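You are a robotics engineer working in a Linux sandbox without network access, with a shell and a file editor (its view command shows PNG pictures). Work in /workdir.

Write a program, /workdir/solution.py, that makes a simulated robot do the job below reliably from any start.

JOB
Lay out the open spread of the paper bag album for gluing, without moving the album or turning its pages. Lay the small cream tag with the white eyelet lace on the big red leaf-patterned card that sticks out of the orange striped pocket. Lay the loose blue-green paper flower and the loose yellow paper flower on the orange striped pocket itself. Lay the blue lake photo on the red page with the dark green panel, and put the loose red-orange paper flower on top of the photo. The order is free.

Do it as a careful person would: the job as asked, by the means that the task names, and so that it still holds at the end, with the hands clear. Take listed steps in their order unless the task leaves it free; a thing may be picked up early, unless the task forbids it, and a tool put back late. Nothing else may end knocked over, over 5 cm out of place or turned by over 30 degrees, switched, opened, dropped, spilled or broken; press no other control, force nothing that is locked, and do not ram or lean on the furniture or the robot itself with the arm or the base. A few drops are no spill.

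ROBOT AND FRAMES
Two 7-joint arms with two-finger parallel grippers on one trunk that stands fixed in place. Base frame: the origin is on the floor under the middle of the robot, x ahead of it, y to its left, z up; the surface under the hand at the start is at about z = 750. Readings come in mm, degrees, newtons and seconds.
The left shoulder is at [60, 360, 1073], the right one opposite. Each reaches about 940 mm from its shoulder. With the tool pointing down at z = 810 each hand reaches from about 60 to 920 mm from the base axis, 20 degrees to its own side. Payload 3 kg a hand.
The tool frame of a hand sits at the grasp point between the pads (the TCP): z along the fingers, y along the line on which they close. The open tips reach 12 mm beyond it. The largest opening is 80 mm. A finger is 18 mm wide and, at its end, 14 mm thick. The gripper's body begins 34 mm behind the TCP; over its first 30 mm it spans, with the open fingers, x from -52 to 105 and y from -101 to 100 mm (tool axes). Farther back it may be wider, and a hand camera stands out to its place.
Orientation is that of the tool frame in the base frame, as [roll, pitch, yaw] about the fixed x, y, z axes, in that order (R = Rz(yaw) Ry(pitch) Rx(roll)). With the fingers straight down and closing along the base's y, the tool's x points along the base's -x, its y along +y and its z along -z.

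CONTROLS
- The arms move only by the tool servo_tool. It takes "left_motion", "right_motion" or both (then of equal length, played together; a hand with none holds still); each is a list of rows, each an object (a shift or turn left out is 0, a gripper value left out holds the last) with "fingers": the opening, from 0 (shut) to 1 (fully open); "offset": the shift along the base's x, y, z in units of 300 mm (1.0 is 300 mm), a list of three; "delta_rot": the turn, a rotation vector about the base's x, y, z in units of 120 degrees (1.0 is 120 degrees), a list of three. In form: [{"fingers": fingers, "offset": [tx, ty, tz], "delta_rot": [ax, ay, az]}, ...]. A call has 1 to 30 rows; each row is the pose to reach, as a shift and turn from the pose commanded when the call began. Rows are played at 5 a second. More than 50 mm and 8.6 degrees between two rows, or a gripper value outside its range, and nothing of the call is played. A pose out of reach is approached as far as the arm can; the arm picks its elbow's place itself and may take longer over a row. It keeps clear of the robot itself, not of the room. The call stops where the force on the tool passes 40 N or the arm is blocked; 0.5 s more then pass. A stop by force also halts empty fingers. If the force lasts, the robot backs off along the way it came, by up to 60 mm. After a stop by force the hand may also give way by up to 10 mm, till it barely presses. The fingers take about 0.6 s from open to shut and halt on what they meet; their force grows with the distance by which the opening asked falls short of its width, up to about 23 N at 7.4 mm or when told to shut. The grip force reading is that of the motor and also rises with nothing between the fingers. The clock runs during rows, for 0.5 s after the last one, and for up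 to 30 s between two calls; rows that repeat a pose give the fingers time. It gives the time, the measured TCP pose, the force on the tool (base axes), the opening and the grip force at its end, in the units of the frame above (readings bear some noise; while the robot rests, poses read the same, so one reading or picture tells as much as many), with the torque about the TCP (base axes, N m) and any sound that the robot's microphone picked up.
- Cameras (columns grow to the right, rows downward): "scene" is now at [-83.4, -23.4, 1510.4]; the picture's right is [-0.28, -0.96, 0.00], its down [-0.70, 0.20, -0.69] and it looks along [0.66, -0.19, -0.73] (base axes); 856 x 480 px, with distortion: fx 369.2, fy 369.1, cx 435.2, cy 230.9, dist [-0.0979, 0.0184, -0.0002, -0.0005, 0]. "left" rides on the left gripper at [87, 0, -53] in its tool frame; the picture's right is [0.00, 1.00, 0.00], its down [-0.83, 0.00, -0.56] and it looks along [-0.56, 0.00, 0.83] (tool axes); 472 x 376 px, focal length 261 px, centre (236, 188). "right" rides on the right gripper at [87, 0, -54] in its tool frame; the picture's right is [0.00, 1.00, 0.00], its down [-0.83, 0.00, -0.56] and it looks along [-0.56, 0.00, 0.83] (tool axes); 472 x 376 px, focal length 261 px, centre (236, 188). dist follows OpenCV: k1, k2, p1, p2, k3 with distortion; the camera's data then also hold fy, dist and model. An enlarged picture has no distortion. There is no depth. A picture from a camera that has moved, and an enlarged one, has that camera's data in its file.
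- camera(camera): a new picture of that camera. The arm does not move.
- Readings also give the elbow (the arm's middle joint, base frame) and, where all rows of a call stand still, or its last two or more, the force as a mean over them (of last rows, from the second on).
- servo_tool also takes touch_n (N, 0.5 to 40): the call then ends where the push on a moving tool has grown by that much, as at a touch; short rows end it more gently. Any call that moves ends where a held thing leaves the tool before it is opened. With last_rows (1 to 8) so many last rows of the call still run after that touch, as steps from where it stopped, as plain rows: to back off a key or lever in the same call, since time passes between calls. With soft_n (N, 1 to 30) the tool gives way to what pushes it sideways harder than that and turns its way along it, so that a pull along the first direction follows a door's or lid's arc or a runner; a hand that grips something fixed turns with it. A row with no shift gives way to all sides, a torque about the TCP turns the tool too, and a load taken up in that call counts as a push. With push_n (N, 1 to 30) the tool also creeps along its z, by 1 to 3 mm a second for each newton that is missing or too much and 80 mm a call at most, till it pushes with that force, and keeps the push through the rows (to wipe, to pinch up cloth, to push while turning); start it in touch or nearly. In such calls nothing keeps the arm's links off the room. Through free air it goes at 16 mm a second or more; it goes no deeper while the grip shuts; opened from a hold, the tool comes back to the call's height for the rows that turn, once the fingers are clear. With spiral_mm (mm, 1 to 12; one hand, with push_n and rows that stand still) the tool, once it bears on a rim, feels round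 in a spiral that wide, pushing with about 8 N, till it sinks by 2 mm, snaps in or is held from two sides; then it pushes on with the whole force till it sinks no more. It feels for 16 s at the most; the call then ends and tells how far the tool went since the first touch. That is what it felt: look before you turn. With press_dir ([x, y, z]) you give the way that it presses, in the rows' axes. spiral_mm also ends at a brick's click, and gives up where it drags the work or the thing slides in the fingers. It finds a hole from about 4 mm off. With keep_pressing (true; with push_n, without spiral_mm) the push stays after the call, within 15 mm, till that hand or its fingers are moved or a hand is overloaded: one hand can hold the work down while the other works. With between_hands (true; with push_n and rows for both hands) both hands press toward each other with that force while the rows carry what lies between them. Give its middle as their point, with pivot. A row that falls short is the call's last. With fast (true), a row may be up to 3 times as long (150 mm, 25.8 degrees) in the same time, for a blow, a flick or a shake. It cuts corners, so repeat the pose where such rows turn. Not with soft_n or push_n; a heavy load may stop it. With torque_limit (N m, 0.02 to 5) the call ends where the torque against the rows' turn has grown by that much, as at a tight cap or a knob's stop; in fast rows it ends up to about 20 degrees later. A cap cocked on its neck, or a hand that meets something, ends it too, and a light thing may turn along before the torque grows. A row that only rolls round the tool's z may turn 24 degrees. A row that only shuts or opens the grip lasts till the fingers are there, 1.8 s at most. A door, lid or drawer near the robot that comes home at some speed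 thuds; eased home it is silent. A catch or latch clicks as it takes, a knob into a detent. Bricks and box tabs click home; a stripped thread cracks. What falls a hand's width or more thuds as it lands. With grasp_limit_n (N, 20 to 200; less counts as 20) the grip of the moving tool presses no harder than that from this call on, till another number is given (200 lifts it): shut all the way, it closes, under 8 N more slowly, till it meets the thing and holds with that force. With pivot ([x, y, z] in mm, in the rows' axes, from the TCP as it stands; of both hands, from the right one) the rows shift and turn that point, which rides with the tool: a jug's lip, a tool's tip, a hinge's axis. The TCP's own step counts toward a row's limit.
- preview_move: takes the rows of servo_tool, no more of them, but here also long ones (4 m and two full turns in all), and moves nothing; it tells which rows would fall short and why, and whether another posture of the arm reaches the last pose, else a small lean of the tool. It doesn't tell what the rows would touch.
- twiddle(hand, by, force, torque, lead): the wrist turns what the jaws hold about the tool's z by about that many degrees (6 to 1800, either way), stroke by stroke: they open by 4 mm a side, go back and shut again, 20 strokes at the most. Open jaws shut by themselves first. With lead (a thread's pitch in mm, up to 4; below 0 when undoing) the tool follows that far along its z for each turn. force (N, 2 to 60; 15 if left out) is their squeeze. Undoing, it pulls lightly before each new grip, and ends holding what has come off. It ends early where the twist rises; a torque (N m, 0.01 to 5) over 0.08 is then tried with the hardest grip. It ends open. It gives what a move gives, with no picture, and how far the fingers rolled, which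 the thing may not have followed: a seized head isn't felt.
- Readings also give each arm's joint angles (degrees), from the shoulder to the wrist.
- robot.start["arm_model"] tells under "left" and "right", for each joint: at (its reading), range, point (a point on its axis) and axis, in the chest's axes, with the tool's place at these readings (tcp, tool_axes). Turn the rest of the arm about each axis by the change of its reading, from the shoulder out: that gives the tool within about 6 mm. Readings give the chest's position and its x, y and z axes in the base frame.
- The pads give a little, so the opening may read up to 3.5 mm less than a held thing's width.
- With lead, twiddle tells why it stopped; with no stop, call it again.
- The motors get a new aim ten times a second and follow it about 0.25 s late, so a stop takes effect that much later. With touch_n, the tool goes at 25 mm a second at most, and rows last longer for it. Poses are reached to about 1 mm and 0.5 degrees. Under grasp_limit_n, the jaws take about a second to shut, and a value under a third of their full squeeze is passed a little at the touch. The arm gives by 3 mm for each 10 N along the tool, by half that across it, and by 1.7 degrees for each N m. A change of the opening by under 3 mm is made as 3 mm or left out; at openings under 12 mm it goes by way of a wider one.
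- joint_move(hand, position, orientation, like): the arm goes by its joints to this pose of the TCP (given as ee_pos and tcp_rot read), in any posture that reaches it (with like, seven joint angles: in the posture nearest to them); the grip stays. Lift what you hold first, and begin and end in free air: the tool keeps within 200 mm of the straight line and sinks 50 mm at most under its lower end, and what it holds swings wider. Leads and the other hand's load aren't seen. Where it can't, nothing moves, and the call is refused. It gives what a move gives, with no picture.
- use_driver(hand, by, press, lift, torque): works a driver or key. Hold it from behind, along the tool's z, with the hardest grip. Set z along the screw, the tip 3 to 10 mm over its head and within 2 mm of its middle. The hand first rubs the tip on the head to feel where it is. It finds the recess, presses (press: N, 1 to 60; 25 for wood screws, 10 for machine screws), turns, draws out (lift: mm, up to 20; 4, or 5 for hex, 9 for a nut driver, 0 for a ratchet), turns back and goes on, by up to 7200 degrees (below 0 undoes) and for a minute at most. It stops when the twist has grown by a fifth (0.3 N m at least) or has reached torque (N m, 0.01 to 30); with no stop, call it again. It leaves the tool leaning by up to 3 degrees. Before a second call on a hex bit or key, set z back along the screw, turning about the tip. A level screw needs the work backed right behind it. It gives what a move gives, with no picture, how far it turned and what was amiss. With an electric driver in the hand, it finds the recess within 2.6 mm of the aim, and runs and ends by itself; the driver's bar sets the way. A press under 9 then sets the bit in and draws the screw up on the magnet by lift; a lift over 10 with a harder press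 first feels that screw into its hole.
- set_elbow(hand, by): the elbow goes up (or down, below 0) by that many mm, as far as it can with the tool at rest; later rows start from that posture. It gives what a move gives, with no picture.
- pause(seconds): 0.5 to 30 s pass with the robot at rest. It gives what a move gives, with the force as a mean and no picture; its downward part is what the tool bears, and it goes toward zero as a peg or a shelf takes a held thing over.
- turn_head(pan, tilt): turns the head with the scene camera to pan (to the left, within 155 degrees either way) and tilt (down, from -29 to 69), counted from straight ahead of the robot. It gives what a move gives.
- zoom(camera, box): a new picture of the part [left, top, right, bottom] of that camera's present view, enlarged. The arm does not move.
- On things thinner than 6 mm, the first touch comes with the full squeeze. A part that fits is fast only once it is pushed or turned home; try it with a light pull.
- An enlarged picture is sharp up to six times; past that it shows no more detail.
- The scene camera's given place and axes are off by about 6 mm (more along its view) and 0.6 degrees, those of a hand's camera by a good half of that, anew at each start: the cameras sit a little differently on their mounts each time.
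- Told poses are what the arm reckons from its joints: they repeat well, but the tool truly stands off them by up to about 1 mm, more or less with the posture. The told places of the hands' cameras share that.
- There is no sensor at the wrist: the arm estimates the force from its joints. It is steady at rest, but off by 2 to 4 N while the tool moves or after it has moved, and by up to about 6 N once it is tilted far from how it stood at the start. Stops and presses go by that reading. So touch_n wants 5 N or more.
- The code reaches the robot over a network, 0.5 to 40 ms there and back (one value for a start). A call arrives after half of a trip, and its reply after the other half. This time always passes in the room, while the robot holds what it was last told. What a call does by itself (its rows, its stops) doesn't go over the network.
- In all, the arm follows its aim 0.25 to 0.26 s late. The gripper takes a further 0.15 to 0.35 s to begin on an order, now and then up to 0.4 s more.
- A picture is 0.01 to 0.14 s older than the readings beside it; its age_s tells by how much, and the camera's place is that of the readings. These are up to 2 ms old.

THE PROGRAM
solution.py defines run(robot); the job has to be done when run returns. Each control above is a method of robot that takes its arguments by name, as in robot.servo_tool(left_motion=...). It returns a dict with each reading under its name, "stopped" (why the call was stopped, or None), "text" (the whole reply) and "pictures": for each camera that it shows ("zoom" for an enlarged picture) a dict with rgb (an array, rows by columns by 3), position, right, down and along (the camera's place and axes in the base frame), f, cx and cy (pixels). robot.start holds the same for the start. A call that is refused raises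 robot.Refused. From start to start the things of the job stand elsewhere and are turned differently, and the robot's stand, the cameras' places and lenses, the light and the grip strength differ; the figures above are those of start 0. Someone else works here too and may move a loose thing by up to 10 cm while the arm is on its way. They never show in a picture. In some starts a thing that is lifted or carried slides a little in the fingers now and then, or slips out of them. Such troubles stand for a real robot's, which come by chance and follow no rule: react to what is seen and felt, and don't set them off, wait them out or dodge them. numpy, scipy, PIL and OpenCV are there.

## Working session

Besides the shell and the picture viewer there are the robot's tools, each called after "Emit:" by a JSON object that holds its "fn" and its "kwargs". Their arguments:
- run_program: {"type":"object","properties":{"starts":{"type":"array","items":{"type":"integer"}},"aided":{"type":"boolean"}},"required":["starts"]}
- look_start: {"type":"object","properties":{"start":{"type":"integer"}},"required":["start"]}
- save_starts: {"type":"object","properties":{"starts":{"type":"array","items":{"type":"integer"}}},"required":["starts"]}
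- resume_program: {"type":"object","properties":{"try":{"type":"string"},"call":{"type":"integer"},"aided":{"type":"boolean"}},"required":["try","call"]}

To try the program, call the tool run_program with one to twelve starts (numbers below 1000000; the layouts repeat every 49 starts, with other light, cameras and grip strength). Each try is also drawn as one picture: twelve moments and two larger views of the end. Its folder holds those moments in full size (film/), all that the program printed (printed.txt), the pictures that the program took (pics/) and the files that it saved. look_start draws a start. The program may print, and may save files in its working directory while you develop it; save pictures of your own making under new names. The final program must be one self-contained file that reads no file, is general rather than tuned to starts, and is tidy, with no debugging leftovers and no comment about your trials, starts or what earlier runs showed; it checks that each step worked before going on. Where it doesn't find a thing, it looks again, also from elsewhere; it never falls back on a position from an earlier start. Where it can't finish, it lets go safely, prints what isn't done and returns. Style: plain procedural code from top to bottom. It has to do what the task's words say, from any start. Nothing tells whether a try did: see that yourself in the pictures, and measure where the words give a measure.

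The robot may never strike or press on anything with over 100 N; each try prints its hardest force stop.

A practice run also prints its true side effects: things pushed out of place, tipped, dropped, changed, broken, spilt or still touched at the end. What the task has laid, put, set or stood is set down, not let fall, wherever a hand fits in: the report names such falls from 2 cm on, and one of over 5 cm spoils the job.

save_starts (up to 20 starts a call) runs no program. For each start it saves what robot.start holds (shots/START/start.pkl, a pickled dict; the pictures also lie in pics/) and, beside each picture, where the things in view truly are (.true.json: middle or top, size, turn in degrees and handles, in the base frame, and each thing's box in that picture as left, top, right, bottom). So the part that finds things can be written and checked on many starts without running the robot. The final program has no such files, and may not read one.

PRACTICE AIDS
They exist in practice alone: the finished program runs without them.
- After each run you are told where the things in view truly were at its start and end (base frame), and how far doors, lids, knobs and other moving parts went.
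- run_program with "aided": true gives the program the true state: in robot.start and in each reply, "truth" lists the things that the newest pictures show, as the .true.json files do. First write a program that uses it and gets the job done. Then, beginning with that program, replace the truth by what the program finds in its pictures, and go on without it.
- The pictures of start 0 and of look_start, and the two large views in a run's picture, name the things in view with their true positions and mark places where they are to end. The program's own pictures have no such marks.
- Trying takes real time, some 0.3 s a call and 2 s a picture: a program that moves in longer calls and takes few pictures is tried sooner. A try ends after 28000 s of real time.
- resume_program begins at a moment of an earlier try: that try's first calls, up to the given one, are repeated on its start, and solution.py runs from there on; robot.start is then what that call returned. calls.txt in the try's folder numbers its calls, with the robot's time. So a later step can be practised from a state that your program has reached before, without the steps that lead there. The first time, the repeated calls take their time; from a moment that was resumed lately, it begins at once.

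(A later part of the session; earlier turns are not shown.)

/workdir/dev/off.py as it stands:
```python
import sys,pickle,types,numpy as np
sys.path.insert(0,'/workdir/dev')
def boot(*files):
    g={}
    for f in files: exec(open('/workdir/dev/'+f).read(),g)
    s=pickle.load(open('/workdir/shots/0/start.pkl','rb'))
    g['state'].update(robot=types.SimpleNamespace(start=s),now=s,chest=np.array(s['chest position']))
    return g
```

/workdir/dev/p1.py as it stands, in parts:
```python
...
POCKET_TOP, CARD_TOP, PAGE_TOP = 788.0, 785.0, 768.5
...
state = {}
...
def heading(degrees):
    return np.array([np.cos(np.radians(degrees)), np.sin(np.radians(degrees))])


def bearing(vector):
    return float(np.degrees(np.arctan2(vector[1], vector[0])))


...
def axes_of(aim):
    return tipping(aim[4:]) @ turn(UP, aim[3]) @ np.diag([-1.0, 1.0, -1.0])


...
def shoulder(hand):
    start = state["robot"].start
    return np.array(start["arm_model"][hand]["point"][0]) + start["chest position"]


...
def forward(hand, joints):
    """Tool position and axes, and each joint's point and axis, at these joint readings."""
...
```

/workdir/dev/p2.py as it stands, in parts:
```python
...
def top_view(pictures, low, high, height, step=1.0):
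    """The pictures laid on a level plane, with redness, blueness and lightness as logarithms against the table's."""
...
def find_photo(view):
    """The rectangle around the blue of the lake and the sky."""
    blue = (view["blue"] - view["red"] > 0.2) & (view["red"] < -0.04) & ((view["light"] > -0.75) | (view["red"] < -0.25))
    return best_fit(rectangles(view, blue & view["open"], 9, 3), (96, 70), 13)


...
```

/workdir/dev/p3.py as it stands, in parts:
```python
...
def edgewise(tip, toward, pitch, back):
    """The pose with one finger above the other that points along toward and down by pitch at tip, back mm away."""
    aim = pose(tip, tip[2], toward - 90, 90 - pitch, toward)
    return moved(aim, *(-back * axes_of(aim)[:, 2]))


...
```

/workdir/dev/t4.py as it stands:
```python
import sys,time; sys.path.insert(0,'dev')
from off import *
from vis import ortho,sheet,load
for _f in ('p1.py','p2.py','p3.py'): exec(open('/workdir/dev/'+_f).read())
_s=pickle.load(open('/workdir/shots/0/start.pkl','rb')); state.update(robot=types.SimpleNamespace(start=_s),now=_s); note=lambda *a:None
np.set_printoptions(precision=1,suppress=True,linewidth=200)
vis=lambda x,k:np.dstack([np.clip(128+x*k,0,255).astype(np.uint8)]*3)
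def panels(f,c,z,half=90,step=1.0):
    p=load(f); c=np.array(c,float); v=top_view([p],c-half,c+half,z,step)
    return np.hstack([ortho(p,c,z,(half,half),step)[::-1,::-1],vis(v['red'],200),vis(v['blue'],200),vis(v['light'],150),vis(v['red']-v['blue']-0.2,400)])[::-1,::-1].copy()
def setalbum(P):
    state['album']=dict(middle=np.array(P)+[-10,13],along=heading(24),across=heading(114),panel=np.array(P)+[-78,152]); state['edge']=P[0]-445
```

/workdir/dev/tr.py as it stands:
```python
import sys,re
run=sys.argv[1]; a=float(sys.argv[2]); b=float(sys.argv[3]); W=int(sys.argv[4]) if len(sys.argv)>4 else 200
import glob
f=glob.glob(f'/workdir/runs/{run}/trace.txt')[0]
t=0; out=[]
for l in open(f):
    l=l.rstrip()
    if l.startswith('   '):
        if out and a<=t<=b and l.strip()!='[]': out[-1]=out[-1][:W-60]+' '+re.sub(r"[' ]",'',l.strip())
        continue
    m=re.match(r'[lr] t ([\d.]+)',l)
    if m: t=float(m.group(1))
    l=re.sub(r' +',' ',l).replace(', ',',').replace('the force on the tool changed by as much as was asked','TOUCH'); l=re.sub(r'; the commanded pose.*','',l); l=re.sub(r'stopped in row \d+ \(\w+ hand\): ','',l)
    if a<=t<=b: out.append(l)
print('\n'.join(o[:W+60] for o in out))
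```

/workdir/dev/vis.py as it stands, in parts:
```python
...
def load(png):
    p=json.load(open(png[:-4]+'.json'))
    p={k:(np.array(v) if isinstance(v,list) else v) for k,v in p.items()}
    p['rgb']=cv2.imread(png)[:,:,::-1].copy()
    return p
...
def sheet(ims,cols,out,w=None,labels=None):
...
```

```bash
cd /workdir && python3 dev/tr.py 018_start6 228 290 150 | grep -v '## plan' | cut -c1-200 | tail -32
```

```text
l t 230.7 [505.7,159.1,762.5] [-131. -0. 0.] F [-0.8,2.8,10.8] w 64.5 0.9 J [31,27,-5,137, [(photo,[501,164,750],136.0,0)]
l t 237.2 [499.3,24.8,762.5] [-91. 0. 0.] F [1.3,3.2,13.0] w 64.3 0.1 J [51,34,-12,124,16, [(photo,[490,29,750],174.0,0)]
l t 238.5 [499.6,20.4,762.5] [-90. -0. 0.] F [0.6,2.6,11.5] w 64.3 0.0 J [51,34,-12,123,17 [(photo,[490,24,750],175.0,0)]
l t 239.6 [499.6,19.4,784.0] [-90. 0. 0.] F [0.9,0.4,1.1] w 64.3 0.1 J [52,31,-13,124,15,2 [(photo,[490,24,750],175.0,0)]
l t 240.9 [499.5,19.7,880.5] [-90. -0. -0.] F [0.3,-0.8,-0.1] w 64.3 0.2 J [54,18,-16,125,9,36,-59]
## look {photo:{at:[490.1 27.1] yaw:-4.84 size:[99.4 73.4] filled:0.88}}
## edge None
l t 245.4 [501.4,26.7,770.5] [-5. -0. -0.] F [-1.1,-1.2,0.6] w 40.3 0.1 J [63,35,-23,123,3 [(photo,[490,24,750],175.0,0)]
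l t 247.1 [502.5,26.2,762.9] [-5. 0. 0.] F [-0.3,-0.8,1.0] w 40.3 0.2 J [62,36,-23,122,31, [(photo,[490,24,750],175.0,0)]
l t 248.1 [502.7,25.9,762.6] [-5. 0. -0.] F [-1.2,1.2,11.9] w 40.3 0.7 J [62,36,-23,122,31 [(photo,[491,23,750],175.0,0)]
l t 251.4 [452.1,26.7,762.6] [-0. 0. -0.] F [2.8,-1.4,10.7] w 40.1 0.1 J [67,32,-22,130,33 [(photo,[443,23,750],180.0,0)]
l t 252.5 [448.7,27.4,781.4] [-0. -0. 0.] F [-0.7,-0.3,-0.2] w 40.3 0.1 J [69,29,-24,132,3 [(photo,[442,23,750],180.0,0)]
l t 253.8 [449.0,27.0,880.8] [-0. 0. 0.] F [1.4,-0.2,0.1] w 40.3 0.0 J [77,14,-35,134,15,34,29]
## look {photo:{at:[438.2 24.4] yaw:0.0 size:[101. 74.] filled:0.87}}
## edge 413.52
l t 255.5 [450.3,25.1,770.7] [-0. -0. 0.] F [-0.2,0.1,0.8] w 40.3 0.1 J [68,31,-23,130,32, [(photo,[442,23,750],180.0,0)]
l t 257.3 [450.5,24.6,762.8] [-0. -0. 0.] F [0.1,-0.3,1.2] w 40.3 0.1 J [67,32,-22,130,33, [(photo,[442,23,750],180.0,0)]
l t 258.2 [450.7,24.3,762.6] [-0. -0. 0.] F [-2.4,1.7,10.9] w 40.3 0.2 J [67,32,-22,130,33 [(photo,[442,23,750],180.0,0)]
l t 259.9 [440.5,23.7,762.6] [-0. 0. -0.] F [3.4,-0.3,10.7] w 40.3 0.6 J [68,31,-22,131,33 [(photo,[432,22,750],180.0,0)]
l t 261.0 [438.1,24.6,783.3] [-0. -0. 0.] F [0.6,0.7,0.0] w 40.3 0.1 J [70,28,-24,133,30,2 [(photo,[431,23,750],180.0,0)]
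l t 262.3 [438.0,24.3,879.3] [-0. -0. 0.] F [-0.8,0.4,-0.3] w 40.3 0.0 J [78,14,-35,136,14 [(photo,[431,23,750],180.0,0)]
## look {photo:{at:[427.1 23.6] yaw:-0.68 size:[101.6 75.1] filled:0.86}}
## edge 414.02
l t 267.1 [380.5,24.9,858.3] [-91. 52. -1.] F [0.7,1.2,0.7] w 80.0 0.1 J [101,14,-46,147,- [(photo,[431,23,750],180.0,0)]
l t 272.0 [405.1,23.6,768.1] [-91. 52. -1.] F [-0.1,0.8,1.3] w 80.0 0.0 J [93,35,-38,136,- [(photo,[431,23,750],180.0,0)]
l t 276.1 [431.8,23.3,836.9] [-91. 52. -1.] F [-0.9,1.6,0.8] w 80.0 0.0 J [96,25,-47,138,- [(photo,[446,23,779],179.0,34)]
l t 280.2 [410.8,23.6,811.1] [-91. 52. -0.] F [0.7,-0.4,1.8] w 12.0 0.1 J [96,28,-43,139,- [(photo,[447,23,779],179.0,34)]
l t 280.9 [410.9,23.6,811.4] [-91. 52. -0.] F [1.0,-0.3,2.4] w 0.0 42.7 J [96,28,-43,139,- [(photo,[449,23,781],179.0,37)]
l t 282.4 [410.7,23.6,811.4] [-91. 52. -0.] F [0.7,-0.4,1.7] w 49.8 0.1 J [96,28,-43,139,- [(photo,[443,23,771],179.0,23)]
l t 283.7 [410.3,24.0,899.9] [-91. 52. -1.] F [-0.4,0.2,-0.5] w 49.8 0.0 J [102,8,-52,146,-102,32,55]
l t 288.1 [399.8,539.9,1020.3] [25. -0. 0.] F [-0.1,-1.0,0.7] w 49.8 0.1 J [-27,-24,0,152,0,52,-2]
## survey {tag:{at:[ 879. -119.3] yaw:15.52 score:1075.5 size:[62.2 40.6] lace:[ 829.3 -142.1] on:785.0} blue-green flower:{at:[851.4 -33.5] score:0.99 on:788.0} yellow flower:{at:[808.2 -51.8] score:
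```

```bash
cd /workdir && python3 dev/tr.py 018_start5 0 24 150 | cut -c1-220; echo; grep -n -B6 -A3 'force on the tool pass\|40 N\|blocked' runs/018_start11/trace.txt | cut -c1-220 | grep -v '^[0-9]*-  *\[\]' | head -20;  grep -B3 -A1 'None' runs/018_start1/trace.txt | cut -c1-250
```

```text
l t 1.9 [399.2,539.8,1020.1] [25. 0. -0.] F [-0.6,1.2,-3.1] w 80.2 0.0 J [-27,-25,0,152,0,52,-3]
r t 3.6 [399.6,-540.1,1019.5] [-25. 0. 0.] F [0.0,-0.7,0.1] w 80.2 0.1 J [-27,-25,0,152,0,52,-3]
r t 8.0 [543.6,15.7,1020.4] [0. 0. 0.] F [0.1,-0.8,-1.0] w 80.2 0.0 J [37,13,0,108,0,58,37]
## place {album:{middle:[750.3 -21.9] across:[-0.4 0.9] along:[0.9 0.4] panel:[684. 121.6]} edge:324.53 scene shift:[11.3 2.1 0. ]}
r t 11.9 [400.7,-539.2,1019.7] [-25. 0. 0.] F [-0.7,-0.5,-0.3] w 80.2 0.1 J [-27,-25,0,152,0,52,-3]
## survey {tag:{at:[ 474.9 -389.2] yaw:153.43 score:918.0 size:[69.1 40.2] lace:[ 523.8 -412.1] on:750.0} blue-green flower:{at:[456.5 202. ] score:0.99 on:750.0} yellow flower:{at:[519.7 63.3] score:0.88 on:75
## plan {hand:right grasp:[ 523.8 -412.1 763. 153.4 -0. 0. ] release:[ 797.1 -100.3 895. 19.4 0. 0. ] cost:0.0}
r t 17.9 [523.6,-412.4,880.1] [153. 0. -0.] F [1.0,-0.3,-0.1] w 80.2 0.0 J [-7,6,0,144,0,29,-159]
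## look {tag:{at:[ 460.7 -388.6] yaw:153.43 score:957.0 size:[62.2 42. ] lace:[ 509.6 -411.5]}}
r t 19.4 [509.7,-411.1,791.1] [153. -0. -0.] F [-0.3,-1.4,0.4] w 46.0 0.1 J [-7,18,0,145,- [(cetag,[467,-392,751],-27.0,0)]
## look {tag:None}
r t 21.0 [509.5,-411.5,899.8] [153. 0. -0.] F [0.4,0.2,-1.6] w 46.0 0.0 J [-8,1,2,146,0,32,-159]

108-## look {red-orange flower:{at:[481.9 166.7] score:0.96}}
109-l t 98.8 [482.3, 166.6, 790.6] [-24.  -0.  -0.] F [-1.5, 1.7, -1.0] w 51.8 0.1 J [23, 20, 0, 143, 0, 17, 0]  
110-       [('flower', [484, 167, 752], -106.0, 0)]
111-## look {red-orange flower:{at:[479.8 167.7] score:0.95}}
112-l t 99.8 [481.1, 166.8, 772.2] [-25.   0.  -0.] F [0.3, 0.8, 0.0] w 51.8 0.0 J [24, 23, 0, 142, -1, 13, 0]  
113-       [('flower', [484, 167, 752], -106.0, 0)]
114:l t 101.6 [482.2, 166.8, 762.7] [-25.  -0.  -0.] F [-0.7, 1.6, -0.2] w 51.8 0.0 J [23, 25, 0, 141, -1, 13, 0] stopped in row 7 (left hand): the force on the tool passed its limit at 40 N (the readings are from after 
115-       [('flower', [484, 167, 752], -106.0, 0)]
116-l t 102.3 [482.1, 167.1, 763.3] [-25.  -0.  -0.] F [-0.5, 1.6, -1.5] w 51.8 0.1 J [23, 24, 0, 141, -1, 13, 0]  
117-       [('flower', [484, 167, 752], -106.0, 0)]
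## look {red-orange flower:{at:[580.9 164.3] score:0.94}}
l t 95.2 [581.4, 164.8, 791.7] [-21.  -0.   0.] F [-0.2, -1.6, 1.1] w 51.5 0.1 J [19, 29, 1, 124, -1, 26, 1]  
       [('flower', [614, 115, 752], 118.0, 0)]
## look {red-orange flower:None}
l t 96.7 [580.3, 164.8, 899.3] [-21.  -0.   0.] F [-0.1, -1.4, -1.5] w 51.5 0.1 J [18, 15, 1, 125, -1, 38, 0]  
```

```bash
cd /workdir && ls runs/018_start5/pics/*right.png | head -5; ls runs/018_start6/pics/*left.png | tail -3; grep '## survey' runs/018_start6/trace.txt | tail -2 | sed 's/.*photo/photo/' | cut -c1-120; python3 dev/tr.py 018_start6 288 294 150 | cut -c1-150 | tail -4; python3 - <<'E'
exec(open('/workdir/dev/t4.py').read())
import glob
setalbum((760,-33))
f5=sorted(glob.glob('runs/018_start5/pics/*right.png')); f6=sorted(glob.glob('runs/018_start6/pics/*left.png'))
a=panels(f5[3],(480,-395),751,100); setalbum((860,-33)); b=panels(f6[-1],(444,23),751,100)
raw=np.hstack([load(f5[3])['rgb'],load(f6[-1])['rgb']])
sheet([raw,a,b],1,'tmp/s.png',1000)
E
```

```text
runs/018_start5/pics/000_right.png
runs/018_start5/pics/009_right.png
runs/018_start5/pics/017_right.png
runs/018_start5/pics/019_right.png
runs/018_start5/pics/028_right.png
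runs/018_start6/pics/242_left.png
runs/018_start6/pics/249_left.png
runs/018_start6/pics/257_left.png
photo:{at:[450.8  16. ] yaw:0.0 size:[97.5 72. ] filled:0.89 on:750.0} red-orange flower:{at:[ 566.3 -118.2] score:0.96 
photo:{at:[450.8  16. ] yaw:0.0 size:[97.5 72. ] filled:0.89 on:750.0} red-orange flower:{at:[ 566.3 -118.2] score:0.97 
## survey {tag:{at:[ 879. -119.3] yaw:15.52 score:1075.5 size:[62.2 40.6] lace:[ 829.3 -142.1] on:785.0} blue-green flower:{at:[851.4 -33.5] score:0.9
l t 291.4 [450.3,16.0,879.6] [-90. 0. 0.] F [0.7,-0.9,0.3] w 49.8 0.1 J [40,13,1,133,0,33, [(photo,[444,23,750],179.0,0)]
## look {photo:None}
l t 292.4 [450.2,15.9,900.0] [-90. 0. -0.] F [0.5,-0.8,0.2] w 49.8 0.1 J [39,10,1,133,0,35,-47]
```

View /workdir/tmp/s.png

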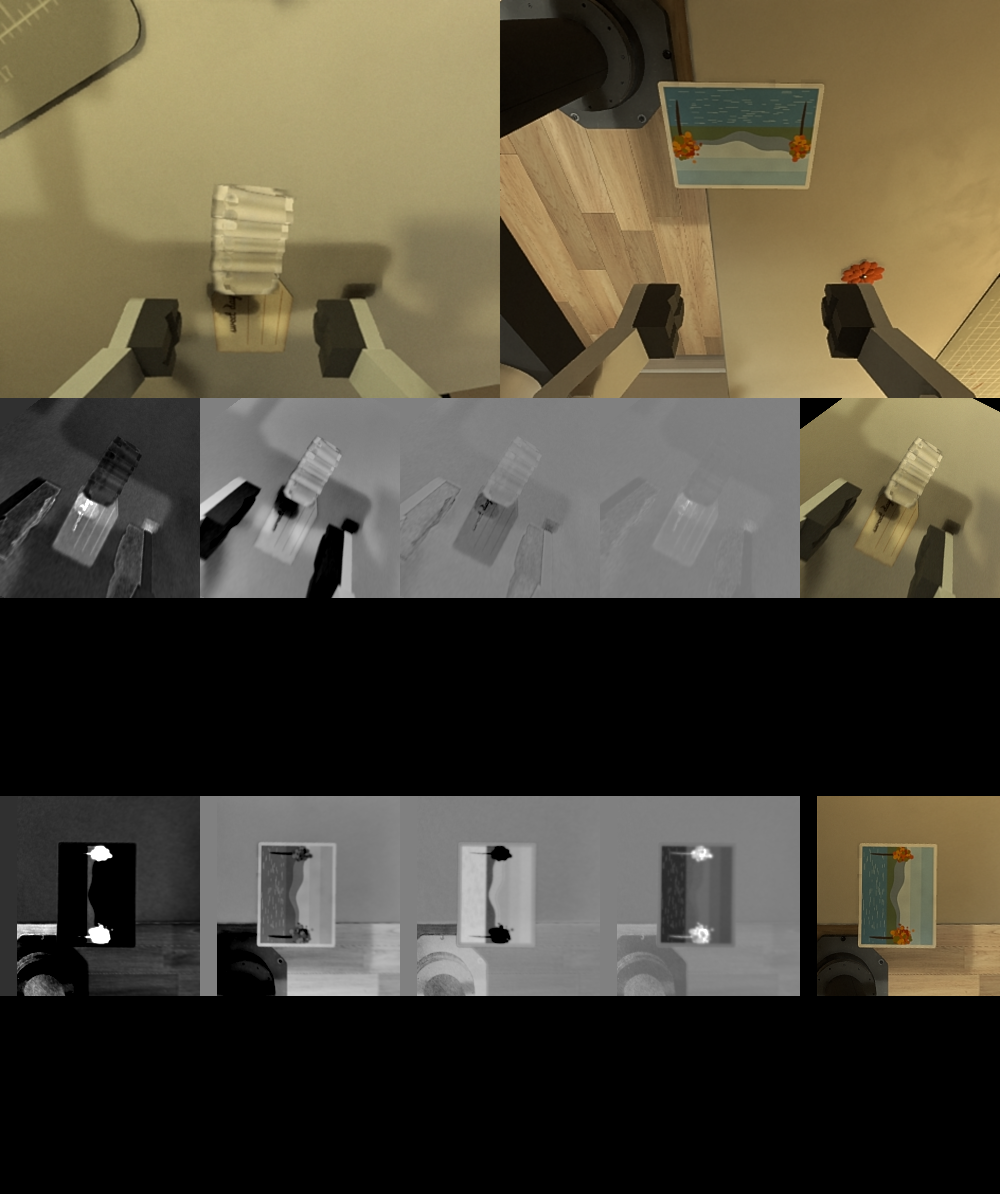

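```bash
cd /workdir && cat > dev/t6.py <<'E'
exec(open('/workdir/dev/t4.py').read())
import glob
def stats(v,at,yaw):
    o=v['grid']-at; a=o@heading(yaw); b=o@heading(yaw+90)
    ins=(abs(a)<46)&(abs(b)<33); m=(v['blue']-v['red']>0.2)&(v['red']<-0.04)&v['seen']
    out=m&~((abs(a)<58)&(abs(b)<44))&(v['grid'][...,0]<state['edge'])
    P=lambda x:np.round(np.percentile(x,[3,25,50,75,97]),2) if len(x) else None
    return f"in red{P(v['red'][ins&m])} light{P(v['light'][ins&m])} | out n={out.sum()} red{P(v['red'][out])} light{P(v['light'][out])}"
np.set_printoptions(precision=2)
for run,P in (('018_start6',(860,-33)),('018_start5',(760,-33)),('018_start1',(860,17)),('018_start11',(760,17)),('017_start0',(810,-83))):
    setalbum(P)
    for f in sorted(glob.glob(f'runs/{run}/pics/*left.png')):
        p=load(f)
        if abs(p['position'][0]-state['edge'])>190 or not -120<p['position'][1]<160 or p['position'][2]<900: continue
        c=np.array([state['edge']+40,20]); v=top_view([p],c-190,c+190,751)
        r=find_photo(v) or (dict(at=np.array([441,24]),yaw=0) if '6' in run[-1] else None)
        if r: print(run[4:],f[-12:-9],stats(v,r['at'],r['yaw']))
E
python3 dev/t6.py
```

```text
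start6 165 in redNone lightNone | out n=0 redNone lightNone
start6 197 in red[-0.43 -0.4  -0.24 -0.18 -0.12] light[-0.36 -0.29 -0.16  0.13  0.21] | out n=1621 red[-0.16 -0.15 -0.12 -0.1  -0.06] light[-1.16 -0.86 -0.7  -0.27 -0.15]
start6 205 in red[-0.45 -0.4  -0.24 -0.18 -0.12] light[-0.39 -0.3  -0.19  0.11  0.19] | out n=8 red[-0.07 -0.06 -0.06 -0.05 -0.04] light[0.04 0.12 0.16 0.18 0.19]
start6 212 in red[-0.45 -0.4  -0.24 -0.18 -0.12] light[-0.39 -0.3  -0.14  0.11  0.22] | out n=30 red[-0.11 -0.09 -0.07 -0.06 -0.04] light[0.11 0.18 0.25 0.37 0.52]
start6 227 in red[-0.44 -0.39 -0.24 -0.18 -0.12] light[-0.34 -0.26  0.06  0.15  0.23] | out n=2442 red[-0.16 -0.14 -0.11 -0.09 -0.06] light[-1.2  -0.88 -0.71 -0.41 -0.16]
start6 235 in red[-0.44 -0.39 -0.24 -0.18 -0.12] light[-0.34 -0.25  0.06  0.15  0.24] | out n=2449 red[-0.16 -0.14 -0.12 -0.09 -0.06] light[-1.25 -0.88 -0.71 -0.41 -0.15]
start6 242 in red[-0.44 -0.39 -0.24 -0.18 -0.12] light[-0.34 -0.25  0.06  0.15  0.24] | out n=2494 red[-0.16 -0.14 -0.11 -0.09 -0.06] light[-1.22 -0.87 -0.69 -0.37 -0.15]
start6 249 in red[-0.44 -0.39 -0.24 -0.18 -0.12] light[-0.33 -0.25  0.07  0.15  0.24] | out n=2457 red[-0.16 -0.14 -0.11 -0.09 -0.06] light[-1.21 -0.87 -0.7  -0.38 -0.14]
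start6 257 in red[-0.44 -0.39 -0.24 -0.18 -0.12] light[-0.33 -0.25  0.07  0.16  0.24] | out n=2422 red[-0.16 -0.14 -0.11 -0.09 -0.06] light[-1.2  -0.88 -0.7  -0.42 -0.13]
start5 138 in red[-0.42 -0.38 -0.24 -0.18 -0.12] light[-0.36 -0.28 -0.15  0.17  0.25] | out n=8 red[-0.07 -0.06 -0.06 -0.05 -0.05] light[-0.54 -0.53 -0.52 -0.52 -0.51]
start5 146 in red[-0.44 -0.4  -0.24 -0.18 -0.12] light[-0.35 -0.27 -0.15  0.14  0.25] | out n=1387 red[-0.08 -0.07 -0.06 -0.05 -0.04] light[-1.21 -1.14 -0.48 -0.28 -0.02]
start5 155 in red[-0.43 -0.39 -0.24 -0.18 -0.12] light[-0.34 -0.25 -0.15  0.12  0.23] | out n=5 red[-0.05 -0.05 -0.05 -0.05 -0.04] light[0.59 0.64 0.66 0.68 0.68]
start1 110 in red[-0.43 -0.4  -0.24 -0.18 -0.12] light[-0.37 -0.28 -0.16  0.13  0.22] | out n=332 red[-0.05 -0.05 -0.04 -0.04 -0.04] light[-0.58 -0.36 -0.31 -0.28 -0.22]
start1 118 in red[-0.44 -0.39 -0.24 -0.18 -0.12] light[-0.37 -0.29 -0.15  0.12  0.19] | out n=39 red[-0.14 -0.11 -0.08 -0.06 -0.04] light[0.75 0.85 0.91 0.97 1.  ]
start11 120 in red[-0.43 -0.38 -0.23 -0.17 -0.11] light[-0.38 -0.29 -0.19  0.09  0.17] | out n=1912 red[-0.11 -0.09 -0.08 -0.07 -0.05] light[-1.22 -1.15 -1.11 -0.48 -0.07]
start11 128 in red[-0.42 -0.38 -0.23 -0.17 -0.11] light[-0.47 -0.35 -0.26 -0.    0.09] | out n=17 red[-0.07 -0.06 -0.05 -0.05 -0.05] light[0.28 0.43 0.48 0.55 0.58]
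start0 052 in red[-0.43 -0.38 -0.24 -0.18 -0.11] light[-0.41 -0.31 -0.19  0.1   0.17] | out n=467 red[-0.07 -0.06 -0.05 -0.05 -0.04] light[-0.67 -0.53 -0.47 -0.39 -0.1 ]
start0 061 in red[-0.43 -0.39 -0.24 -0.18 -0.12] light[-0.41 -0.31 -0.19  0.14  0.21] | out n=0 redNone lightNone
```

```bash
cd /workdir && cat > dev/t7.py <<'E'
exec(open('/workdir/dev/t4.py').read())
print(state['robot'].start['arm_model']['left']['range'])
def follow(hand,joints,aim):
    low, high = np.transpose(state["robot"].start["arm_model"][hand]["range"])
    wanted=axes_of(aim)
    for _ in range(60):
        tip, rotation, points, axes = forward(hand, joints)
        error = np.r_[aim[:3] - tip, 200 * Rotation.from_matrix(wanted @ rotation.T).as_rotvec()]
        if np.linalg.norm(error) < 1.0: return joints,0
        J = np.vstack([np.cross(axes, tip - points).T, 200 * axes.T])
        step = np.degrees(J.T @ np.linalg.solve(J @ J.T + 100 * np.eye(6), error))
        joints = np.clip(joints + step * min(1.0, 15 / np.abs(step).max()), low+2, high-2)
    return joints,np.linalg.norm(error)
for P in ((760,-83),(760,17),(810,-83),(860,-83),(860,17)):
    setalbum(P); across=np.r_[state['album']['across'],0]
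    foot,toward=np.r_[state["album"]["panel"], PAGE_TOP] - 51 * across, bearing(-across)
    a=edgewise(np.array([state['edge']+75,20,775]),0,38,94); b=edgewise(foot+[0,0,20],toward,48,94)
    j,_=follow('left',np.array([39,14,17,146,-107,47,64.]),a); o=[]
    for k,t in enumerate(np.linspace(0,1,41)):
        j,e=follow('left',j,a+(b-a)*t)
        if k%10==0: o.append(str([int(x) for x in j]).replace(' ','')+(f'!{e:.0f}' if e else ''))
    print(P,*o)
E
python3 dev/t7.py
```

```text
[[-164.0, 164.0], [-99.0, 99.0], [-164.0, 164.0], [6.0, 174.0], [-164.0, 164.0], [-33.0, 179.0], [-209.0, 119.0]]
(760, -83) [43,12,21,151,-101,50,67] [32,13,12,144,-124,29,56] [20,21,11,127,-151,9,56] [-7,38,31,106,-162,-6,36] [-8,58,32,73,-162,-31,14]!2
(760, 17) [43,12,21,151,-101,50,67] [30,11,11,147,-129,28,59] [7,18,19,132,-162,10,62] [-25,39,40,112,-162,-7,25] [-21,57,35,79,-162,-31,5]!18
(810, -83) [39,14,17,147,-107,47,65] [29,17,10,137,-127,26,53] [17,26,10,119,-150,5,52] [-2,43,26,94,-162,-13,36] [0,69,25,46,-162,-31,18]!71
(860, -83) [36,17,14,142,-111,44,62] [27,21,8,130,-128,22,50] [15,32,9,109,-146,1,44] [3,50,18,79,-157,-20,32] [19,77,-39,35,-94,-31,3]!160
(860, 17) [36,17,14,142,-111,44,62] [25,20,7,132,-133,21,54] [7,30,14,112,-161,1,56] [-10,49,27,85,-162,-20,27] [9,75,-32,35,-102,-31,-1]!190
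```

```bash
cd /workdir && cat >> dev/t7.py <<'E'
print()
for P in ((760,-83),(760,17),(810,-83),(860,-83),(860,17)):
    setalbum(P); across=np.r_[state['album']['across'],0]
    foot,toward=np.r_[state["album"]["panel"], PAGE_TOP] - 51 * across, bearing(-across)
    a=edgewise(np.array([state['edge']+75,20,775]),0,38,94); b=edgewise(foot+[0,0,20],toward,48,94)
    m=edgewise(np.r_[state['album']['panel']+[-20,0],PAGE_TOP+22],0,52,94)
    j,_=follow('left',np.array([39,14,17,146,-107,47,64.]),a); o=[]
    for k,aim in enumerate(np.vstack([np.linspace(a,m,20,endpoint=False),np.linspace(m,b,21)])):
        j,e=follow('left',j,aim)
        if k%10==0: o.append(str([int(x) for x in j]).replace(' ','')+(f'!{e:.0f}' if e else ''))
    print(P,*o)
E
python3 dev/t7.py | tail -5; python3 dev/tr.py 018_start1 150 185 150 | grep -A8 'w 0.[0-9] ' | cut -c1-170 | head -12
```

```text
(760, -83) [43,12,21,151,-101,50,67] [30,15,10,139,-111,32,53] [21,25,4,120,-95,16,25] [1,34,15,116,-73,-3,-36] [-38,66,59,111,-60,13,-108]
(760, 17) [43,12,21,151,-101,50,67] [27,11,7,144,-119,29,58] [17,21,-3,124,-114,8,37] [-1,34,9,105,-133,-15,19] [-21,57,34,79,-161,-31,5]!18
(810, -83) [39,14,17,147,-107,47,65] [28,19,8,132,-112,29,50] [19,30,4,112,-89,15,16] [-8,41,27,109,-63,3,-52] [-35,71,61,101,-54,18,-116]
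(860, -83) [36,17,14,142,-111,44,62] [26,24,6,125,-111,26,45] [16,36,5,104,-81,15,5] [-11,49,33,99,-58,10,-62] [-31,76,62,89,-49,24,-123]
(860, 17) [36,17,14,142,-111,44,62] [23,21,4,128,-120,23,51] [15,33,-4,109,-90,4,10] [-26,47,38,107,-56,7,-73] [-43,76,65,95,-48,28,-132]
l t 160.2 [421.8,24.2,810.8] [-90. 52. 0.] F [1.3,-0.7,-2.4] w 0.4 38.9 J [67,21,-16,139,- [(photo,[456,25,783],0.0,38)]
l t 161.3 [431.9,24.7,835.9] [-90. 52. 0.] F [0.3,0.8,-3.1] w 0.4 38.5 J [66,18,-17,140,-1 [(photo,[466,25,809],0.0,38)]
l t 163.2 [534.0,79.3,881.6] [-90. 10. -0.] F [-0.8,-0.4,-1.3] w 0.4 39.1 J [26,15,4,132,- [(photo,[542,79,838],0.0,80)]
l t 167.6 [776.5,181.6,853.9] [-157. 17. -39.] F [-1.7,-2.0,0.0] w 0.4 39.1 J [-29,56,46,9 [(photo,[789,154,821],-67.0,48)]
l t 170.2 [776.2,183.0,838.0] [-157. 17. -39.] F [-0.6,-3.7,2.9] w 0.4 38.7 J [-28,58,46,9 [(photo,[789,155,806],-67.0,47)]
l t 171.0 [776.4,181.3,839.6] [-157. 17. -38.] F [-2.4,-3.0,0.6] w 0.4 38.4 J [-28,57,45,9 [(photo,[788,154,807],-67.0,48)]
l t 175.1 [787.8,156.4,866.4] [-157. 16. -38.] F [-1.1,-2.4,0.2] w 79.9 0.1 J [-24,55,44,9 [(photo,[788,153,806],-66.0,46)]
l t 178.8 [774.6,184.8,809.9] [-157. 14. -34.] F [-1.7,-3.7,0.2] w 79.9 0.0 J [-23,57,40,9 [(photo,[785,160,769],-67.0,1)]
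l t 181.2 [765.7,208.4,809.7] [-157. 14. -33.] F [-0.9,-3.2,0.2] w 79.9 0.1 J [-27,56,40,9 [(photo,[785,160,769],-67.0,1)]
l t 182.4 [752.1,235.7,889.7] [-157. 14. -34.] F [-1.0,-3.0,-0.3] w 79.9 0.0 J [-34,45,45,105,7,25,-165]
l t 184.8 [752.8,235.9,900.3] [-137. 0. 0.] F [-2.0,-1.2,-0.2] w 79.9 0.1 J [-3,39,16,88,-13,53,-119]
```

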